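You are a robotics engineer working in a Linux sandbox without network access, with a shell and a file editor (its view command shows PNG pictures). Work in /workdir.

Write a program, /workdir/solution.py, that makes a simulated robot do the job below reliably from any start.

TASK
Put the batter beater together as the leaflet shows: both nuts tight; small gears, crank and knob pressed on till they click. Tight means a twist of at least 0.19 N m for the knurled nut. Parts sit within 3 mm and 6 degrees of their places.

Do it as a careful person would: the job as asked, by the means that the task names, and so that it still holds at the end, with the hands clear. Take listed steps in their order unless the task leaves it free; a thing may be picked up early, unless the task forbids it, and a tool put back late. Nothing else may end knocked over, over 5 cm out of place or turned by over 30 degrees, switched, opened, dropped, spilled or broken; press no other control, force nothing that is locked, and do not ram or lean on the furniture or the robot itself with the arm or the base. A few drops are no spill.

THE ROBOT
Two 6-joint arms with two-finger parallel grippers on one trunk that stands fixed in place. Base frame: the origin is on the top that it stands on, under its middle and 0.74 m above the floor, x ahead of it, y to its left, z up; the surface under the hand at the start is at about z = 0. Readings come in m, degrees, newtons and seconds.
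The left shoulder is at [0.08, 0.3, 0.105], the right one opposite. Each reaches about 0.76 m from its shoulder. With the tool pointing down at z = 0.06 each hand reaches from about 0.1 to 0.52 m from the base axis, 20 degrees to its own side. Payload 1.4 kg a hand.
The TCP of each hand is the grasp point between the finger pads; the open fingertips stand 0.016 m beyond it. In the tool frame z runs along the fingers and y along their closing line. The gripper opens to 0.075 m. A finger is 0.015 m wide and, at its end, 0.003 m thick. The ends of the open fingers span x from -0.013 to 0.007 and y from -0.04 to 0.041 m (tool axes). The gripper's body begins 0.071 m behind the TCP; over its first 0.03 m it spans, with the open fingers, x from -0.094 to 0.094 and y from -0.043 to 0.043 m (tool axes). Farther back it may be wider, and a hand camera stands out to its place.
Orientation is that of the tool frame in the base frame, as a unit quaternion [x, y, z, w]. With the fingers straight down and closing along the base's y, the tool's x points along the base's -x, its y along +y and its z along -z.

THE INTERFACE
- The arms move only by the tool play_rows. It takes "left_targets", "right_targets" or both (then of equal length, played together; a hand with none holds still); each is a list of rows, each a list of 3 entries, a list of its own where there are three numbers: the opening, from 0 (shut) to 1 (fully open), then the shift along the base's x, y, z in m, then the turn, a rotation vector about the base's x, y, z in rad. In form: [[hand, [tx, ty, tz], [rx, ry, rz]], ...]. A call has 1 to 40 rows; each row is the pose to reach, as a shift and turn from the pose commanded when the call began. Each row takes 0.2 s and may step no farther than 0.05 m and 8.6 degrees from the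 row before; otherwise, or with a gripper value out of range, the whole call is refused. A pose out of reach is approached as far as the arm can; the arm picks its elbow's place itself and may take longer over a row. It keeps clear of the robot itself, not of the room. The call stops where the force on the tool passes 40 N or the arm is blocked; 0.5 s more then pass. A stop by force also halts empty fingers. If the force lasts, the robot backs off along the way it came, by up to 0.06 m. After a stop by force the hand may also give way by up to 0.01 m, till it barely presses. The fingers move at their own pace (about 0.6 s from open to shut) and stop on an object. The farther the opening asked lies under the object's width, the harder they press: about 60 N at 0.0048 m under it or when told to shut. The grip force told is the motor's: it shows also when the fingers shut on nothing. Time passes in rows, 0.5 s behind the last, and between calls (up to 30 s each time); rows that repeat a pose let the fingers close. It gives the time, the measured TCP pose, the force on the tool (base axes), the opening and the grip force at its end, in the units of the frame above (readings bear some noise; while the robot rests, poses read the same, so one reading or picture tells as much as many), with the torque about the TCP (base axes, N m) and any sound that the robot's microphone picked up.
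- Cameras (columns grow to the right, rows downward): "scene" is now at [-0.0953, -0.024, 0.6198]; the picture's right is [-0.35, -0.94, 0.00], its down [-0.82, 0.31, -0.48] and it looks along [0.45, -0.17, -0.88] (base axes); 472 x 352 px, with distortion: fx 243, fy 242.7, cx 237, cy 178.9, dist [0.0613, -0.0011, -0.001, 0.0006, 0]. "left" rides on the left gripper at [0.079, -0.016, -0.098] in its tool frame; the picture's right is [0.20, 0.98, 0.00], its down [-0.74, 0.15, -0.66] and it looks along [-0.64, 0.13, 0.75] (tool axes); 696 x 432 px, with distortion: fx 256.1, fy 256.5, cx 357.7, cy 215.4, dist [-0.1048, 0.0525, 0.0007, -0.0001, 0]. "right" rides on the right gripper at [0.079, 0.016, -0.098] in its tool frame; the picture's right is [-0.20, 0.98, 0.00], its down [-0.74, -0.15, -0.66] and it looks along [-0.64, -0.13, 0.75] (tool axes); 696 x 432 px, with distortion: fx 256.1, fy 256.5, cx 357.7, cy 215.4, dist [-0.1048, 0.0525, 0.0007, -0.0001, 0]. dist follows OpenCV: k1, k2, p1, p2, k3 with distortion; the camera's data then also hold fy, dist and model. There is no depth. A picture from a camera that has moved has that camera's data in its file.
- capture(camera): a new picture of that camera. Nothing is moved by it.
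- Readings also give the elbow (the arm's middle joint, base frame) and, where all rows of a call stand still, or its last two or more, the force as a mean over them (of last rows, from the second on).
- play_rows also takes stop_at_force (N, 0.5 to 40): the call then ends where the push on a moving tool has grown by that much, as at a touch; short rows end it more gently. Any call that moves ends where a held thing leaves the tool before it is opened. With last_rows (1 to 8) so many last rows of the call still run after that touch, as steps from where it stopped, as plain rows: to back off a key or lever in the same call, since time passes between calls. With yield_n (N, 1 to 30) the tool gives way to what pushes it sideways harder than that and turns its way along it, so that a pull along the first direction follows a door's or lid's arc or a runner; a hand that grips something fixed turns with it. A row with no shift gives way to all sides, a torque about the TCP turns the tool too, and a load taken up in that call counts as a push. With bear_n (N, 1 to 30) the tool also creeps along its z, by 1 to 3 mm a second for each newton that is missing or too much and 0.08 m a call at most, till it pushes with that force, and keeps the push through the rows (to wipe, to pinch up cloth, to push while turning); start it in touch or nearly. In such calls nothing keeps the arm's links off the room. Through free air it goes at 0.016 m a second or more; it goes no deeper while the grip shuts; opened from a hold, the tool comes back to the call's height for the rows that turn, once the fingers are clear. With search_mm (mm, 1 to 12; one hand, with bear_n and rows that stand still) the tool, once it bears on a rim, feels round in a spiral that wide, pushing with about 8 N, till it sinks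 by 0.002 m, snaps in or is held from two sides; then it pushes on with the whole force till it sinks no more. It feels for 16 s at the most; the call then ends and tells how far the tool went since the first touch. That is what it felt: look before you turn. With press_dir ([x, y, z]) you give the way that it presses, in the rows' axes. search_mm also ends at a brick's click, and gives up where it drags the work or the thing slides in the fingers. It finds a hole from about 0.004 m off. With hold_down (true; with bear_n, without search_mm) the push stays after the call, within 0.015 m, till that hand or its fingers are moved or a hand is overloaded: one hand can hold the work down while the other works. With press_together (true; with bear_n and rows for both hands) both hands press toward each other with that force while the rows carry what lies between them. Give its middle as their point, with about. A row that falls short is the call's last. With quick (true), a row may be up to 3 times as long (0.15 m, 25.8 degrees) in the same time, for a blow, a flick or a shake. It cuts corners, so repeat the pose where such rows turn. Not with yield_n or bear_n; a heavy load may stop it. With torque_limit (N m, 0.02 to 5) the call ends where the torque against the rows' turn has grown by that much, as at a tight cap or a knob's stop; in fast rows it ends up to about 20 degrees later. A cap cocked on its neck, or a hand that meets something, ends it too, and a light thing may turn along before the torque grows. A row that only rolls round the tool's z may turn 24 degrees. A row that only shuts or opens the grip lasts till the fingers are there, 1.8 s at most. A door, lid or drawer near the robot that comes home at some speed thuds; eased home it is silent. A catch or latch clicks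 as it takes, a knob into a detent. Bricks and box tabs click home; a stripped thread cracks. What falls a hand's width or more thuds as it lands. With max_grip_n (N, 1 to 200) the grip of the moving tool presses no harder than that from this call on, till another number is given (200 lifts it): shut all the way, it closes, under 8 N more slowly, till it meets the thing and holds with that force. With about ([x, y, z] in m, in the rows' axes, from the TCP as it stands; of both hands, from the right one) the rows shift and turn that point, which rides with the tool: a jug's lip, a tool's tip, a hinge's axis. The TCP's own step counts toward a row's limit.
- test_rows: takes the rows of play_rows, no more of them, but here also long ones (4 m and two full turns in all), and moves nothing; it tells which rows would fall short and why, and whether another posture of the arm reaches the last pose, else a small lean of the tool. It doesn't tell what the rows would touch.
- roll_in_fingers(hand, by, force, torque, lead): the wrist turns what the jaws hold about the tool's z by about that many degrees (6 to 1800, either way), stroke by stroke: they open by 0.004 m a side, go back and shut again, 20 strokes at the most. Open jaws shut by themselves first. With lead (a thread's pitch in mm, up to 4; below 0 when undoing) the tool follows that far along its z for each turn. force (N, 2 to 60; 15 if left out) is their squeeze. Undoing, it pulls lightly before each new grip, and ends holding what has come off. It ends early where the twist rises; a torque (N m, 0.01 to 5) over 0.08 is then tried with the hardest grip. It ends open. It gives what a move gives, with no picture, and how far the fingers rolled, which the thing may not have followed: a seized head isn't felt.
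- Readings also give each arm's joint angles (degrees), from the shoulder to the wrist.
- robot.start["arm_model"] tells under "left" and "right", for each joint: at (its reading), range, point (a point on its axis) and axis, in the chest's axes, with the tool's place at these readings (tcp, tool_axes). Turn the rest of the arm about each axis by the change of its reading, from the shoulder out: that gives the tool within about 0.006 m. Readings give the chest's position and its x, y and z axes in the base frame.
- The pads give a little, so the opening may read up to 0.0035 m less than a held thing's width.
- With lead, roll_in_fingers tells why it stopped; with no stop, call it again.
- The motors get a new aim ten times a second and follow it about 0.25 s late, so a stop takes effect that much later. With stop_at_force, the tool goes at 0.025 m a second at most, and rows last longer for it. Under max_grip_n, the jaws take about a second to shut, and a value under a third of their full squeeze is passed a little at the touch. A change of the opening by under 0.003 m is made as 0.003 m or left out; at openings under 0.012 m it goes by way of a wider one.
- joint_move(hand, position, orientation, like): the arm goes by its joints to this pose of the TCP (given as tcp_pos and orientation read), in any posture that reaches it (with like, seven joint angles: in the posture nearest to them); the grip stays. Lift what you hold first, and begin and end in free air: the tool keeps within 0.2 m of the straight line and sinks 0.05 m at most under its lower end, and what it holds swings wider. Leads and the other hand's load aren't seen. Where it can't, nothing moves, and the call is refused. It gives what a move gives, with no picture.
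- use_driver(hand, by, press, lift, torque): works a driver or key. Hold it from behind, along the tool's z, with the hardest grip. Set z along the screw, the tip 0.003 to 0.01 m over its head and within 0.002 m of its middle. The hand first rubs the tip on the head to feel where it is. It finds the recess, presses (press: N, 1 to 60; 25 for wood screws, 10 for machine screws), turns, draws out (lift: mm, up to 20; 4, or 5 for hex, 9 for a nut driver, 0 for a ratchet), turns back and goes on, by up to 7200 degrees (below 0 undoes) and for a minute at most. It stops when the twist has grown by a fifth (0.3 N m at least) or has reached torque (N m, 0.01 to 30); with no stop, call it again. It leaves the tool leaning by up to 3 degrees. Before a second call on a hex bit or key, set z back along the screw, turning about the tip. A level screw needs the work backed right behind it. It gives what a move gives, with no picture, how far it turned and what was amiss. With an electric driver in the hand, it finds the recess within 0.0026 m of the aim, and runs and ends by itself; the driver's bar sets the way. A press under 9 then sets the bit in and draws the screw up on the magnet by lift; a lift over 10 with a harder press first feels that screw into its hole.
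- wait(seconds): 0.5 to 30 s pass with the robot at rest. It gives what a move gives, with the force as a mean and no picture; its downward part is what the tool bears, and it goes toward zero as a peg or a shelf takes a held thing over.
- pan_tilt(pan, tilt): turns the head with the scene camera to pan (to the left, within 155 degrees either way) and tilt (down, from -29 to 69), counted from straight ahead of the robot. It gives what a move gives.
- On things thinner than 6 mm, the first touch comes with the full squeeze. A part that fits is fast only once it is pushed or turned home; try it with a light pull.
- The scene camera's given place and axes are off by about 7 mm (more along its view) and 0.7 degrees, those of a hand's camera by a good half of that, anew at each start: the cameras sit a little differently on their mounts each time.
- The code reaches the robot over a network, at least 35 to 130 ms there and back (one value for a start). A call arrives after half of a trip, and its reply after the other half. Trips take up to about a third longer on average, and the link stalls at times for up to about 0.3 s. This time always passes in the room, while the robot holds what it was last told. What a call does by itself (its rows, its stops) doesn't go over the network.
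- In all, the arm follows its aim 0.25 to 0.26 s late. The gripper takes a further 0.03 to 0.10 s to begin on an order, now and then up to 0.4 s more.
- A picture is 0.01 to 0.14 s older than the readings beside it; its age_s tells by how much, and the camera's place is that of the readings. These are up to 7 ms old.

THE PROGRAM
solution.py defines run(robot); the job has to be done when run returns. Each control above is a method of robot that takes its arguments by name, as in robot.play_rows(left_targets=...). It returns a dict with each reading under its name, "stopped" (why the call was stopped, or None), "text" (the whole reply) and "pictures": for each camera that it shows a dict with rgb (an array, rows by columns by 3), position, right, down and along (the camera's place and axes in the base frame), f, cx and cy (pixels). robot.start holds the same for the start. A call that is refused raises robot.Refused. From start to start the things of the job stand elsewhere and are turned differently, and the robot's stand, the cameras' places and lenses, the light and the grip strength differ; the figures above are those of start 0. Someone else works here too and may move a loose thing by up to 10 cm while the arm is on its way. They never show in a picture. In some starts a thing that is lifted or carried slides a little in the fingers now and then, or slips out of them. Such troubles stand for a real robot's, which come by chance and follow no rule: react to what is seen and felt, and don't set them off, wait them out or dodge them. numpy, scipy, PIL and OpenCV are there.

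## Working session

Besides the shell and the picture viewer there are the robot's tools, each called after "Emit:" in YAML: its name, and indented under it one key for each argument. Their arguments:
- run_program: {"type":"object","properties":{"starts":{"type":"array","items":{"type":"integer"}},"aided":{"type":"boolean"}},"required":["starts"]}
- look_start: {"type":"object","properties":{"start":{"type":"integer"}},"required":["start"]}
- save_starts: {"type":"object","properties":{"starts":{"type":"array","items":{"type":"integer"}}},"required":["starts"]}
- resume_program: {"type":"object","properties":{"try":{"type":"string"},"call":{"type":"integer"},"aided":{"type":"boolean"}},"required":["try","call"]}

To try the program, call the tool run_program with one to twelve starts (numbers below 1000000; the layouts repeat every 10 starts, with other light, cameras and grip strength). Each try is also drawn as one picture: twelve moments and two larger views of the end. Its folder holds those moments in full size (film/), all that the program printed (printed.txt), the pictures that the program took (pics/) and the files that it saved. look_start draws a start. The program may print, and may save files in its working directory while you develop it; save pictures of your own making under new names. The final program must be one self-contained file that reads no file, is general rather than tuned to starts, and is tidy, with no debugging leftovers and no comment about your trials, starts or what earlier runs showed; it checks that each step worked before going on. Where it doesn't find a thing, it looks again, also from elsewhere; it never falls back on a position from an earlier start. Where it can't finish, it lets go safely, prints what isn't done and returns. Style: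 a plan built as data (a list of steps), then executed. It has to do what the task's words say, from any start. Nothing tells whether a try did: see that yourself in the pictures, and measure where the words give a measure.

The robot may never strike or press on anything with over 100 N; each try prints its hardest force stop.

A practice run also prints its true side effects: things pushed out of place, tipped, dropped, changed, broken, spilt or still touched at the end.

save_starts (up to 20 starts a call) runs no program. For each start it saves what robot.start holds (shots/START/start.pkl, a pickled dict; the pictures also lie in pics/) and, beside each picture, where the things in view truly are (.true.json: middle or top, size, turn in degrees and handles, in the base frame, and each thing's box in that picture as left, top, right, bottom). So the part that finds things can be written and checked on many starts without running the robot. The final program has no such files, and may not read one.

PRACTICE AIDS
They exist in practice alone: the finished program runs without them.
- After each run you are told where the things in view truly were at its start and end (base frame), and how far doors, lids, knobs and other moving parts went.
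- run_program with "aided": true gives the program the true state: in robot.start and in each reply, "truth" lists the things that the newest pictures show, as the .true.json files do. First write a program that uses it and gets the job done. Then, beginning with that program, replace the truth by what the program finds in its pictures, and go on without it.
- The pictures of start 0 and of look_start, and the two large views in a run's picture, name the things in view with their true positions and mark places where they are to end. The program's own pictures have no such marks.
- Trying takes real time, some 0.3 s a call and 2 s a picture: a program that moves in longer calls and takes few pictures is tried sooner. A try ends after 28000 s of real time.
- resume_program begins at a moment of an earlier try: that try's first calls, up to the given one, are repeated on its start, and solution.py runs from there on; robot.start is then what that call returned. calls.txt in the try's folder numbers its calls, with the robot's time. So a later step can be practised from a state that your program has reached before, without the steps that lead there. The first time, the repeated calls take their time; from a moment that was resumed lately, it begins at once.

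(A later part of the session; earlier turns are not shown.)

```bash
cd /workdir; ls; wc solution.py; ls src src_032; diff -r src src_032 && echo same; cat dev/build.sh; free -m; ps aux --sort=-%mem | head -5
```

```text
__pycache__
dev
pics
runs
shots
solution.py
src
src_027
src_028
src_029
src_032
start0
v
  2552  15954 131969 solution.py
src:
a_geometry.py
b1_solids.py
b2_shapes.py
c_kinematics.py
d_vision.py
e_calibration.py
f_robot.py
g_room.py
h_finding.py
i_planning.py
j_looking.py
k_job.py
l_plan.py

src_032:
a_geometry.py
b1_solids.py
b2_shapes.py
c_kinematics.py
d_vision.py
e_calibration.py
f_robot.py
g_room.py
h_finding.py
i_planning.py
j_looking.py
k_job.py
l_plan.py
same
#!/bin/bash
# build.sh [extra dev files...] -> solution.py
cd /workdir; cat src/*.py "$@" > solution.py; python3 -m py_compile solution.py
               total        used        free      shared  buff/cache   available
Mem:            3984         372        3394          13         471        3612
Swap:              0           0           0
USER       PID %CPU %MEM    VSZ   RSS TTY      STAT START   TIME COMMAND
root         1  0.6  0.3  67376 15296 ?        S<Ll Dec25   7:20 /process_api --firecracker-init --addr 0.0.0.0:2024 --max-ws-buffer-size 32768 --block-local-connections --log-vsock-port 5002 --control-vsock-port 5001 --listen-vsock-port 2024 --tcp-readiness-only --auth-required
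agent    15780  0.0  0.1   7112  4236 ?        R    15:18   0:00 ps aux --sort=-%mem
agent      444  0.0  0.0   6076  3580 ?        Ss   Dec25   0:01 bash /dev/fd/3
```

```bash
cd /workdir; cp solution.py /tmp/before.py; dev/build.sh; cmp solution.py /tmp/before.py && echo "clean build unchanged"; md5sum solution.py
```

```text
clean build unchanged
abf0de6636fac4b3dcd47f7992b59575  solution.py
```

Emit:
run_program:
  starts: [53,54,55,56,57,58,59]

```text
start 53: the program ran to its end; ended at 1662 s after 844 calls; force stops 0; side effects: none; picture: runs/033_start53/film.png
truly, at the start (base frame, m): beater stand middle [0.214, 0.025, 0.082], turned 14.0 degrees; beating pot middle [0.263, 0.284, 0.043], turned 103.0 degrees; gear bridge middle [0.432, 0.205, 0.029], turned -90.0 degrees; drive gear middle [0.575, -0.344, 0.023], turned 75.0 degrees; gear cover middle [0.508, 0.205, 0.021], turned -90.0 degrees; wire beater middle [0.149, -0.119, 0.057], turned -126.0 degrees; spacer sleeve middle [0.409, 0.018, 0.011], turned 77.0 degrees; wire beater middle [0.319, -0.173, 0.065], turned -34.0 degrees; spacer sleeve middle [0.122, -0.256, 0.011], turned -73.0 degrees; crank arm middle [0.219, -0.437, 0.009], turned 29.0 degrees; crank knob middle [0.175, -0.249, 0.012], turned -72.0 degrees; small gear middle [0.428, -0.372, 0.017], turned 21.0 degrees; knurled nut middle [0.487, -0.051, 0.006], turned 0.0 degrees; small gear middle [0.366, -0.36, 0.017], turned 57.0 degrees; knurled nut middle [0.412, -0.329, 0.014], turned -76.0 degrees; beater parts board middle [0.373, -0.268, 0.018], turned -90.0 degrees
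truly, at the end (base frame, m): beater stand middle [0.214, 0.025, 0.082], turned 14.0 degrees; beating pot middle [0.215, 0.025, 0.059], turned -166.0 degrees; gear bridge middle [0.214, 0.025, 0.123], turned -166.0 degrees; drive gear middle [0.214, 0.025, 0.142], turned 134.0 degrees; gear cover middle [0.215, 0.025, 0.144], turned 14.0 degrees; wire beater middle [0.183, 0.017, 0.077], turned -128.0 degrees; wire beater middle [0.246, 0.033, 0.077], turned 14.0 degrees; spacer sleeve middle [0.125, 0.003, 0.129], turned 0.0 degrees; crank arm middle [0.189, 0.014, 0.17], turned -157.0 degrees; crank knob middle [0.161, 0.002, 0.187], turned -83.0 degrees; knurled nut middle [0.304, 0.047, 0.154], turned -10.0 degrees; knurled nut middle [0.125, 0.003, 0.154], turned 40.0 degrees; short divider middle [0.288, -0.552, 0.051], turned 0.0 degrees; short divider middle [0.288, -0.594, 0.051], turned 0.0 degrees; short divider middle [0.288, -0.636, 0.051], turned 0.0 degrees; short divider middle [0.288, -0.678, 0.051], turned 0.0 degrees
The batter beater is put together.

start 54: the program ran to its end; ended at 2082 s after 1166 calls; force stops 0; side effects: none; picture: runs/033_start54/film.png
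truly, at the start (base frame, m): beater stand middle [0.199, 0.12, 0.082], turned 174.0 degrees; beating pot middle [0.26, 0.44, 0.043], turned -102.0 degrees; gear bridge middle [0.328, 0.252, 0.012], turned 177.0 degrees; drive gear middle [0.42, -0.234, 0.028], turned -175.0 degrees; gear cover middle [0.508, 0.355, 0.021], turned -90.0 degrees; wire beater middle [0.592, -0.194, 0.057], turned -84.0 degrees; spacer sleeve middle [0.129, -0.02, 0.011], turned 79.0 degrees; wire beater middle [0.487, 0.095, 0.057], turned -156.0 degrees; spacer sleeve middle [0.481, -0.209, 0.019], turned 131.0 degrees; crank arm middle [0.284, -0.166, 0.017], turned -60.0 degrees; crank knob middle [0.416, 0.022, 0.012], turned 115.0 degrees; small gear middle [0.17, -0.32, 0.009], turned 105.0 degrees; knurled nut middle [0.487, 0.026, 0.006], turned -28.0 degrees; small gear middle [0.502, -0.118, 0.017], turned 147.0 degrees; knurled nut middle [0.079, -0.035, 0.006], turned 53.0 degrees; plate rest middle [0.47, 0.355, 0.009], turned -90.0 degrees
truly, at the end (base frame, m): beater stand middle [0.199, 0.12, 0.082], turned 174.0 degrees; beating pot middle [0.199, 0.119, 0.059], turned 174.0 degrees; gear bridge middle [0.199, 0.12, 0.123], turned 174.0 degrees; drive gear middle [0.199, 0.12, 0.142], turned -106.0 degrees; gear cover middle [0.199, 0.12, 0.144], turned 174.0 degrees; wire beater middle [0.167, 0.123, 0.077], turned -4.0 degrees; wire beater middle [0.231, 0.116, 0.077], turned -174.0 degrees; spacer sleeve middle [0.108, 0.129, 0.13], turned -144.0 degrees; crank arm middle [0.172, 0.12, 0.17], turned 180.0 degrees; crank knob middle [0.141, 0.12, 0.187], turned -136.0 degrees; small gear middle [0.167, 0.123, 0.13], turned -4.0 degrees; knurled nut middle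 [0.291, 0.11, 0.154], turned -61.0 degrees; small gear middle [0.231, 0.116, 0.13], turned -157.0 degrees; knurled nut middle [0.107, 0.129, 0.154], turned -17.0 degrees; short divider middle [0.288, -0.486, 0.051], turned 0.0 degrees; short divider middle [0.288, -0.444, 0.051], turned 0.0 degrees
drive gear: the drive gear is not where it was
first nut: the left arm was stopped: stopped in row 4 (left hand): the held thing left the tool; the commanded pose is now the measured one
crank: the right arm was stopped: stopped in row 16 (right hand): the held thing left the tool; the commanded pose is now the measured one
The batter beater is put together.

start 55: the program ran to its end; ended at 1741 s after 856 calls; force stops 0; side effects: none; picture: runs/033_start55/film.png
truly, at the start (base frame, m): beater stand middle [0.216, -0.121, 0.082], turned -2.0 degrees; beating pot middle [0.261, 0.251, 0.043], turned -72.0 degrees; gear bridge middle [0.307, 0.04, 0.012], turned -11.0 degrees; drive gear middle [0.426, -0.222, 0.031], turned 80.0 degrees; gear cover middle [0.478, 0.176, 0.021], turned -86.0 degrees; wire beater middle [0.236, -0.463, 0.057], turned 85.0 degrees; spacer sleeve middle [0.236, -0.385, 0.019], turned -79.0 degrees; wire beater middle [0.621, -0.355, 0.015], turned 28.0 degrees; spacer sleeve middle [0.426, -0.159, 0.011], turned 132.0 degrees; crank arm middle [0.503, -0.052, 0.009], turned 50.0 degrees; crank knob middle [0.492, -0.238, 0.019], turned 40.0 degrees; small gear middle [0.374, -0.127, 0.009], turned 24.0 degrees; knurled nut middle [0.364, -0.227, 0.014], turned -72.0 degrees; small gear middle [0.509, -0.177, 0.009], turned 73.0 degrees; knurled nut middle [0.443, -0.421, 0.014], turned -60.0 degrees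; beater parts board middle [0.373, -0.318, 0.018], turned -90.0 degrees
truly, at the end (base frame, m): beater stand middle [0.216, -0.121, 0.082], turned -2.0 degrees; beating pot middle [0.216, -0.121, 0.059], turned 178.0 degrees; gear bridge middle [0.216, -0.121, 0.123], turned -2.0 degrees; drive gear middle [0.215, -0.121, 0.142], turned 86.0 degrees; gear cover middle [0.215, -0.12, 0.144], turned -1.0 degrees; wire beater middle [0.248, -0.122, 0.077], turned 163.0 degrees; wire beater middle [0.183, -0.12, 0.077], turned 89.0 degrees; spacer sleeve middle [0.307, -0.123, 0.129], turned 154.0 degrees; crank arm middle [0.243, -0.119, 0.17], turned 3.0 degrees; crank knob middle [0.273, -0.118, 0.187], turned 168.0 degrees; knurled nut middle [0.124, -0.118, 0.154], turned -14.0 degrees; small gear middle [0.248, -0.122, 0.13], turned 76.0 degrees; knurled nut middle [0.308, -0.123, 0.154], turned -34.0 degrees; short divider middle [0.288, -0.602, 0.051], turned 0.0 degrees; short divider middle [0.288, -0.644, 0.051], turned 0.0 degrees; short divider middle [0.288, -0.686, 0.051], turned 0.0 degrees
The batter beater is put together.

start 56: the program ran to its end; ended at 1693 s after 869 calls; force stops 0; side effects: none; picture: runs/033_start56/film.png
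truly, at the start (base frame, m): beater stand middle [0.268, -0.064, 0.082], turned 70.0 degrees; beating pot middle [0.253, 0.203, 0.043], turned -99.0 degrees; gear bridge middle [0.43, 0.157, 0.028], turned 90.0 degrees; drive gear middle [0.438, -0.18, 0.023], turned -29.0 degrees; gear cover middle [0.496, 0.081, 0.021], turned -94.0 degrees; wire beater middle [0.465, -0.577, 0.015], turned -169.0 degrees; spacer sleeve middle [0.256, -0.489, 0.008], turned 5.0 degrees; wire beater middle [0.399, -0.335, 0.065], turned 38.0 degrees; spacer sleeve middle [0.521, -0.155, 0.011], turned -165.0 degrees; crank arm middle [0.466, -0.107, 0.009], turned 163.0 degrees; crank knob middle [0.483, -0.444, 0.02], turned 5.0 degrees; small gear middle [0.38, -0.275, 0.017], turned 157.0 degrees; knurled nut middle [0.488, -0.382, 0.014], turned -179.0 degrees; knurled nut middle [0.274, -0.554, 0.006], turned -132.0 degrees; beater parts board middle [0.373, -0.368, 0.018], turned -90.0 degrees; plate rest middle [0.458, 0.083, 0.009], turned -94.0 degrees
truly, at the end (base frame, m): beater stand middle [0.268, -0.064, 0.082], turned 70.0 degrees; beating pot middle [0.268, -0.064, 0.059], turned -110.0 degrees; gear bridge middle [0.268, -0.064, 0.123], turned 70.0 degrees; drive gear middle [0.267, -0.064, 0.142], turned 6.0 degrees; gear cover middle [0.267, -0.063, 0.144], turned -110.0 degrees; wire beater middle [0.279, -0.033, 0.077], turned -122.0 degrees; spacer sleeve middle [0.299, 0.024, 0.13], turned 130.0 degrees; wire beater middle [0.257, -0.094, 0.077], turned 97.0 degrees; crank arm middle [0.271, -0.036, 0.17], turned 83.0 degrees; crank knob middle [0.274, -0.006, 0.187], turned -65.0 degrees; knurled nut middle [0.299, 0.023, 0.154], turned -131.0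 degrees; knurled nut middle [0.236, -0.15, 0.154], turned -76.0 degrees; short divider middle [0.288, -0.652, 0.051], turned 0.0 degrees; beater parts board middle [0.373, -0.368, 0.018], turned -90.0 degrees; short divider middle [0.288, -0.694, 0.051], turned 0.0 degrees; short divider middle [0.288, -0.736, 0.051], turned 0.0 degrees
The batter beater is put together.

start 57: the program ran to its end; ended at 515 s after 248 calls; force stops 0; side effects: none; picture: runs/033_start57/film.png
truly, at the start (base frame, m): beater stand middle [0.324, 0.128, 0.082], turned -88.0 degrees; beating pot middle [0.279, 0.458, 0.043], turned -62.0 degrees; gear bridge middle [0.432, 0.355, 0.029], turned -90.0 degrees; drive gear middle [0.145, 0.042, 0.023], turned 47.0 degrees; gear cover middle [0.508, 0.355, 0.021], turned -90.0 degrees; wire beater middle [0.457, -0.03, 0.065], turned -117.0 degrees; spacer sleeve middle [0.469, -0.214, 0.019], turned -16.0 degrees; wire beater middle [0.301, -0.145, 0.065], turned 110.0 degrees; spacer sleeve middle [0.178, -0.24, 0.011], turned 51.0 degrees; crank arm middle [0.139, 0.127, 0.009], turned 154.0 degrees; crank knob middle [0.295, -0.229, 0.017], turned -118.0 degrees; small gear middle [0.219, 0.025, 0.009], turned -66.0 degrees; knurled nut middle [0.434, 0.216, 0.006], turned 7.0 degrees; small gear middle [0.414, -0.272, 0.009], turned -120.0 degrees; knurled nut middle [0.123, -0.117, 0.006], turned -168.0 degrees; plate rest middle [0.47, 0.355, 0.009], turned -90.0 degrees
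truly, at the end (base frame, m): beater stand middle [0.324, 0.128, 0.082], turned -88.0 degrees; beating pot middle [0.265, 0.456, 0.043], turned -53.0 degrees; gear bridge middle [0.432, 0.355, 0.029], turned -90.0 degrees; drive gear middle [0.145, 0.042, 0.023], turned 47.0 degrees; gear cover middle [0.508, 0.355, 0.021], turned -90.0 degrees; wire beater middle [0.457, -0.03, 0.065], turned -117.0 degrees; spacer sleeve middle [0.469, -0.214, 0.019], turned -16.0 degrees; wire beater middle [0.301, -0.145, 0.065], turned 110.0 degrees; spacer sleeve middle [0.178, -0.24, 0.011], turned 51.0 degrees; crank arm middle [0.139, 0.127, 0.009], turned 154.0 degrees; crank knob middle [0.295, -0.229, 0.017], turned -118.0 degrees; small gear middle [0.219, 0.025, 0.009], turned -66.0 degrees; knurled nut middle [0.434, 0.216, 0.006], turned 7.0 degrees; small gear middle [0.414, -0.272, 0.009], turned -120.0 degrees; knurled nut middle [0.123, -0.117, 0.006], turned -168.0 degrees; short divider middle [0.288, -0.444, 0.051], turned 0.0 degrees
pot: the left arm finds no way
pot: the left arm finds no way
pot: the left arm finds no way
pot: the left arm finds no way
pot: the left arm finds no way
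pot: the left arm finds no way
pot: the left arm finds no way
pot: the left arm finds no way
Stopping: the pot could not be put on.
Not done: pot, first beater, second beater, bridge, first small gear, second small gear, drive gear, first sleeve, second sleeve, cover, first nut, second nut, crank, knob.

start 58: the program ran to its end; ended at 1390 s after 702 calls; force stops 2, the hardest at 40 N; side effects: roll tin leaflet was pushed out of place; picture: runs/033_start58/film.png
truly, at the start (base frame, m): beater stand middle [0.318, 0.24, 0.082], turned -90.0 degrees; beating pot middle [0.218, 0.493, 0.043], turned 148.0 degrees; gear bridge middle [0.432, 0.455, 0.029], turned -90.0 degrees; drive gear middle [0.15, 0.033, 0.023], turned -37.0 degrees; gear cover middle [0.508, 0.455, 0.021], turned -90.0 degrees; wire beater middle [0.457, 0.275, 0.057], turned 69.0 degrees; spacer sleeve middle [0.214, 0.259, 0.011], turned 162.0 degrees; wire beater middle [0.459, 0.166, 0.057], turned 8.0 degrees; spacer sleeve middle [0.205, 0.321, 0.011], turned -13.0 degrees; crank arm middle [0.187, -0.175, 0.009], turned 76.0 degrees; crank knob middle [0.36, 0.108, 0.012], turned 73.0 degrees; small gear middle [0.474, -0.178, 0.009], turned -46.0 degrees; knurled nut middle [0.3, 0.002, 0.014], turned -39.0 degrees; small gear middle [0.297, -0.199, 0.009], turned -94.0 degrees; knurled nut middle [0.615, -0.079, 0.006], turned -55.0 degrees; long divider middle [0.373, -0.365, 0.051], turned -90.0 degrees
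truly, at the end (base frame, m): beater stand middle [0.318, 0.24, 0.082], turned -90.0 degrees; beating pot middle [0.319, 0.24, 0.059], turned 90.0 degrees; gear bridge middle [0.432, 0.455, 0.029], turned -90.0 degrees; drive gear middle [0.15, 0.033, 0.023], turned -37.0 degrees; gear cover middle [0.508, 0.455, 0.021], turned -90.0 degrees; wire beater middle [0.352, 0.241, 0.068], turned -129.0 degrees; spacer sleeve middle [0.214, 0.259, 0.011], turned 162.0 degrees; wire beater middle [0.319, 0.207, 0.077], turned -44.0 degrees; crank arm middle [0.187, -0.175, 0.009], turned 76.0 degrees; crank knob middle [0.36, 0.108, 0.012], turned 73.0 degrees; small gear middle [0.474, -0.178, 0.009], turned -46.0 degrees; knurled nut middle [0.3, 0.002, 0.014], turned -39.0 degrees; small gear middle [0.297, -0.199, 0.009], turned -94.0 degrees; knurled nut middle [0.615, -0.079, 0.006], turned -55.0 degrees; short divider middle [0.288, -0.428, 0.051], turned 0.0 degrees; short divider middle [0.288, -0.386, 0.051], turned 0.0 degrees
first beater: the left arm was stopped: stopped in row 7 (left hand): the held thing left the tool; the commanded pose is now the measured one
second beater: the fingers met something on their way to the beater
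second beater: the right arm was stopped: stopped in row 7 (right hand): the force on the tool passed its limit at 40 N (the readings are from after the stop); the commanded pose is now the measured one
second beater: the fingers met something on their way to the beater
second beater: the beater is not where it was
second beater: the beater is not where it was
second beater: the fingers met something on their way to the beater
second beater: the beater is not where it was
second beater: the beater is not where it was
Stopping: the second beater could not be put on.
Not done: second beater, bridge, first small gear, second small gear, drive gear, first sleeve, second sleeve, cover, first nut, second nut, crank, knob.

start 59: the program ran to its end; ended at 1816 s after 916 calls; force stops 0; side effects: none; picture: runs/033_start59/film.png
truly, at the start (base frame, m): beater stand middle [0.322, 0.138, 0.082], turned -93.0 degrees; beating pot middle [0.247, 0.387, 0.043], turned 19.0 degrees; gear bridge middle [0.432, 0.355, 0.029], turned -90.0 degrees; drive gear middle [0.146, 0.117, 0.023], turned 90.0 degrees; gear cover middle [0.508, 0.355, 0.021], turned -90.0 degrees; wire beater middle [0.099, 0.045, 0.057], turned -109.0 degrees; spacer sleeve middle [0.439, 0.076, 0.011], turned 23.0 degrees; wire beater middle [0.24, -0.16, 0.065], turned -12.0 degrees; spacer sleeve middle [0.34, -0.166, 0.019], turned 63.0 degrees; crank arm middle [0.143, -0.112, 0.009], turned 150.0 degrees; crank knob middle [0.503, -0.126, 0.02], turned 27.0 degrees; small gear middle [0.484, 0.137, 0.009], turned -18.0 degrees; knurled nut middle [0.399, -0.22, 0.014], turned -78.0 degrees; small gear middle [0.411, -0.159, 0.017], turned -80.0 degrees; knurled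 nut middle [0.207, 0.096, 0.006], turned 0.0 degrees; plate rest middle [0.47, 0.355, 0.009], turned -90.0 degrees
truly, at the end (base frame, m): beater stand middle [0.322, 0.138, 0.082], turned -93.0 degrees; beating pot middle [0.322, 0.138, 0.059], turned -93.0 degrees; gear bridge middle [0.322, 0.138, 0.123], turned 87.0 degrees; drive gear middle [0.322, 0.137, 0.142], turned 119.0 degrees; gear cover middle [0.321, 0.138, 0.144], turned 87.0 degrees; wire beater middle [0.321, 0.106, 0.077], turned -50.0 degrees; wire beater middle [0.323, 0.17, 0.077], turned 51.0 degrees; crank arm middle [0.317, 0.164, 0.17], turned 99.0 degrees; crank knob middle [0.312, 0.194, 0.187], turned 33.0 degrees; knurled nut middle [0.326, 0.229, 0.154], turned -38.0 degrees; knurled nut middle [0.318, 0.046, 0.154], turned 9.0 degrees; short divider middle [0.288, -0.486, 0.051], turned 0.0 degrees; short divider middle [0.288, -0.444, 0.051], turned 0.0 degrees; short divider middle [0.288, -0.528, 0.051], turned 0.0 degrees; short divider middle [0.288, -0.402, 0.051], turned 0.0 degrees; divider rack middle [0.323, -0.465, 0.017], turned -90.0 degrees
crank: the fingers met something on their way to the crank
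crank: the right arm was stopped: stopped in row 4 (right hand): the held thing left the tool; the commanded pose is now the measured one
The batter beater is put together.
```

```bash
cd /workdir; ls runs/033_start57 | head; ls runs/033_start57/pics | wc -l; cat runs/033_start57/calls.txt | cut -c1-170 | sed -n 60,250p
```

```text
calls.txt
film
film.png
pics
printed.txt
solution.py
112
60 88.6 s capture
61 90.1 s pan_tilt
62 90.2 s capture
63 120.4 s test_rows
64 123.5 s play_rows
65 123.6 s capture
66 124.3 s test_rows
67 127.6 s play_rows
68 127.8 s capture
69 128.2 s test_rows
70 130.4 s play_rows
71 130.6 s capture
72 130.9 s test_rows
73 134.0 s play_rows
74 134.1 s capture
75 134.5 s test_rows
76 137.9 s play_rows
77 138.0 s capture
78 138.5 s test_rows
79 140.7 s play_rows
80 140.9 s capture
81 141.1 s test_rows
82 143.8 s play_rows
83 144.4 s test_rows
84 148.5 s play_rows
85 148.6 s capture
86 149.4 s test_rows
87 152.5 s play_rows
88 152.6 s capture
89 153.3 s test_rows
90 155.2 s play_rows
91 155.3 s capture
92 155.8 s test_rows
93 157.9 s play_rows
94 158.1 s capture
95 158.6 s test_rows
96 160.7 s play_rows
97 160.8 s capture
98 161.5 s test_rows
99 165.5 s play_rows
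100 165.6 s capture
101 165.9 s test_rows
102 168.3 s play_rows
103 199.8 s play_rows
104 200.0 s test_rows
105 203.1 s play_rows
106 203.2 s capture
107 204.9 s play_rows
108 208.6 s play_rows
109 210.2 s play_rows
110 211.4 s play_rows
111 212.9 s play_rows
112 213.0 s capture
113 235.0 s play_rows
114 235.2 s test_rows
115 236.0 s play_rows
116 237.5 s play_rows
117 238.9 s play_rows
118 240.4 s play_rows
119 241.6 s play_rows
120 243.1 s play_rows
121 244.4 s play_rows
122 244.6 s test_rows
123 245.8 s play_rows
124 245.9 s capture
125 247.6 s play_rows
126 251.2 s play_rows
127 252.9 s play_rows
128 254.1 s play_rows
129 255.6 s play_rows
130 255.7 s capture
131 273.1 s play_rows
132 273.3 s test_rows
133 274.1 s play_rows
134 275.6 s play_rows
135 277.0 s play_rows
136 278.5 s play_rows
137 279.7 s play_rows
138 281.2 s play_rows
139 282.5 s play_rows
140 282.6 s test_rows
141 283.5 s play_rows
142 283.6 s capture
143 285.2 s play_rows
144 288.9 s play_rows
145 290.5 s play_rows
146 291.7 s play_rows
147 293.2 s play_rows
148 293.4 s capture
149 309.9 s play_rows
150 310.1 s test_rows
151 310.9 s play_rows
152 312.4 s play_rows
153 313.9 s play_rows
154 315.4 s play_rows
155 316.6 s play_rows
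156 318.1 s play_rows
157 319.5 s play_rows
158 319.7 s test_rows
159 320.9 s play_rows
160 321.1 s capture
161 322.7 s play_rows
162 326.3 s play_rows
163 328.0 s play_rows
164 329.2 s play_rows
165 330.7 s play_rows
166 330.8 s capture
167 348.1 s play_rows
168 348.3 s test_rows
169 349.1 s play_rows
170 350.6 s play_rows
171 352.1 s play_rows
172 353.5 s play_rows
173 354.8 s play_rows
174 356.2 s play_rows
175 357.8 s play_rows
176 358.0 s test_rows
177 359.4 s play_rows
178 359.6 s capture
179 361.0 s play_rows
180 364.7 s play_rows
181 366.4 s play_rows
182 367.6 s play_rows
183 369.0 s play_rows
184 369.3 s capture
185 385.8 s play_rows
186 385.9 s test_rows
187 386.8 s play_rows
188 388.2 s play_rows
189 389.5 s play_rows
190 390.9 s play_rows
191 392.2 s play_rows
192 393.8 s play_rows
193 395.1 s play_rows
194 395.4 s test_rows
195 397.3 s play_rows
196 397.5 s capture
197 398.9 s play_rows
198 402.5 s play_rows
199 404.2 s play_rows
200 405.4 s play_rows
201 406.9 s play_rows
202 407.0 s capture
203 425.8 s play_rows
204 426.0 s test_rows
205 426.8 s play_rows
206 428.4 s play_rows
207 429.4 s play_rows
208 430.8 s play_rows
209 432.1 s play_rows
210 433.6 s play_rows
211 435.1 s play_rows
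212 435.3 s test_rows
213 436.9 s play_rows
214 437.1 s capture
215 439.0 s play_rows
216 442.7 s play_rows
217 444.4 s play_rows
218 445.6 s play_rows
219 447.1 s play_rows
220 447.2 s capture
221 465.6 s play_rows
222 465.9 s test_rows
223 466.7 s play_rows
224 468.1 s play_rows
225 469.4 s play_rows
226 470.8 s play_rows
227 472.1 s play_rows
228 473.5 s play_rows
229 474.8 s play_rows
230 475.1 s test_rows
231 477.0 s play_rows
232 477.1 s capture
233 478.6 s play_rows
234 482.2 s play_rows
235 483.9 s play_rows
236 485.1 s play_rows
237 486.6 s play_rows
238 486.8 s capture
239 503.5 s play_rows
240 503.6 s test_rows
241 504.5 s play_rows
242 505.9 s play_rows
243 507.2 s play_rows
244 508.6 s play_rows
245 509.7 s play_rows
246 511.1 s play_rows
247 511.3 s test_rows
248 515.0 s play_rows
```

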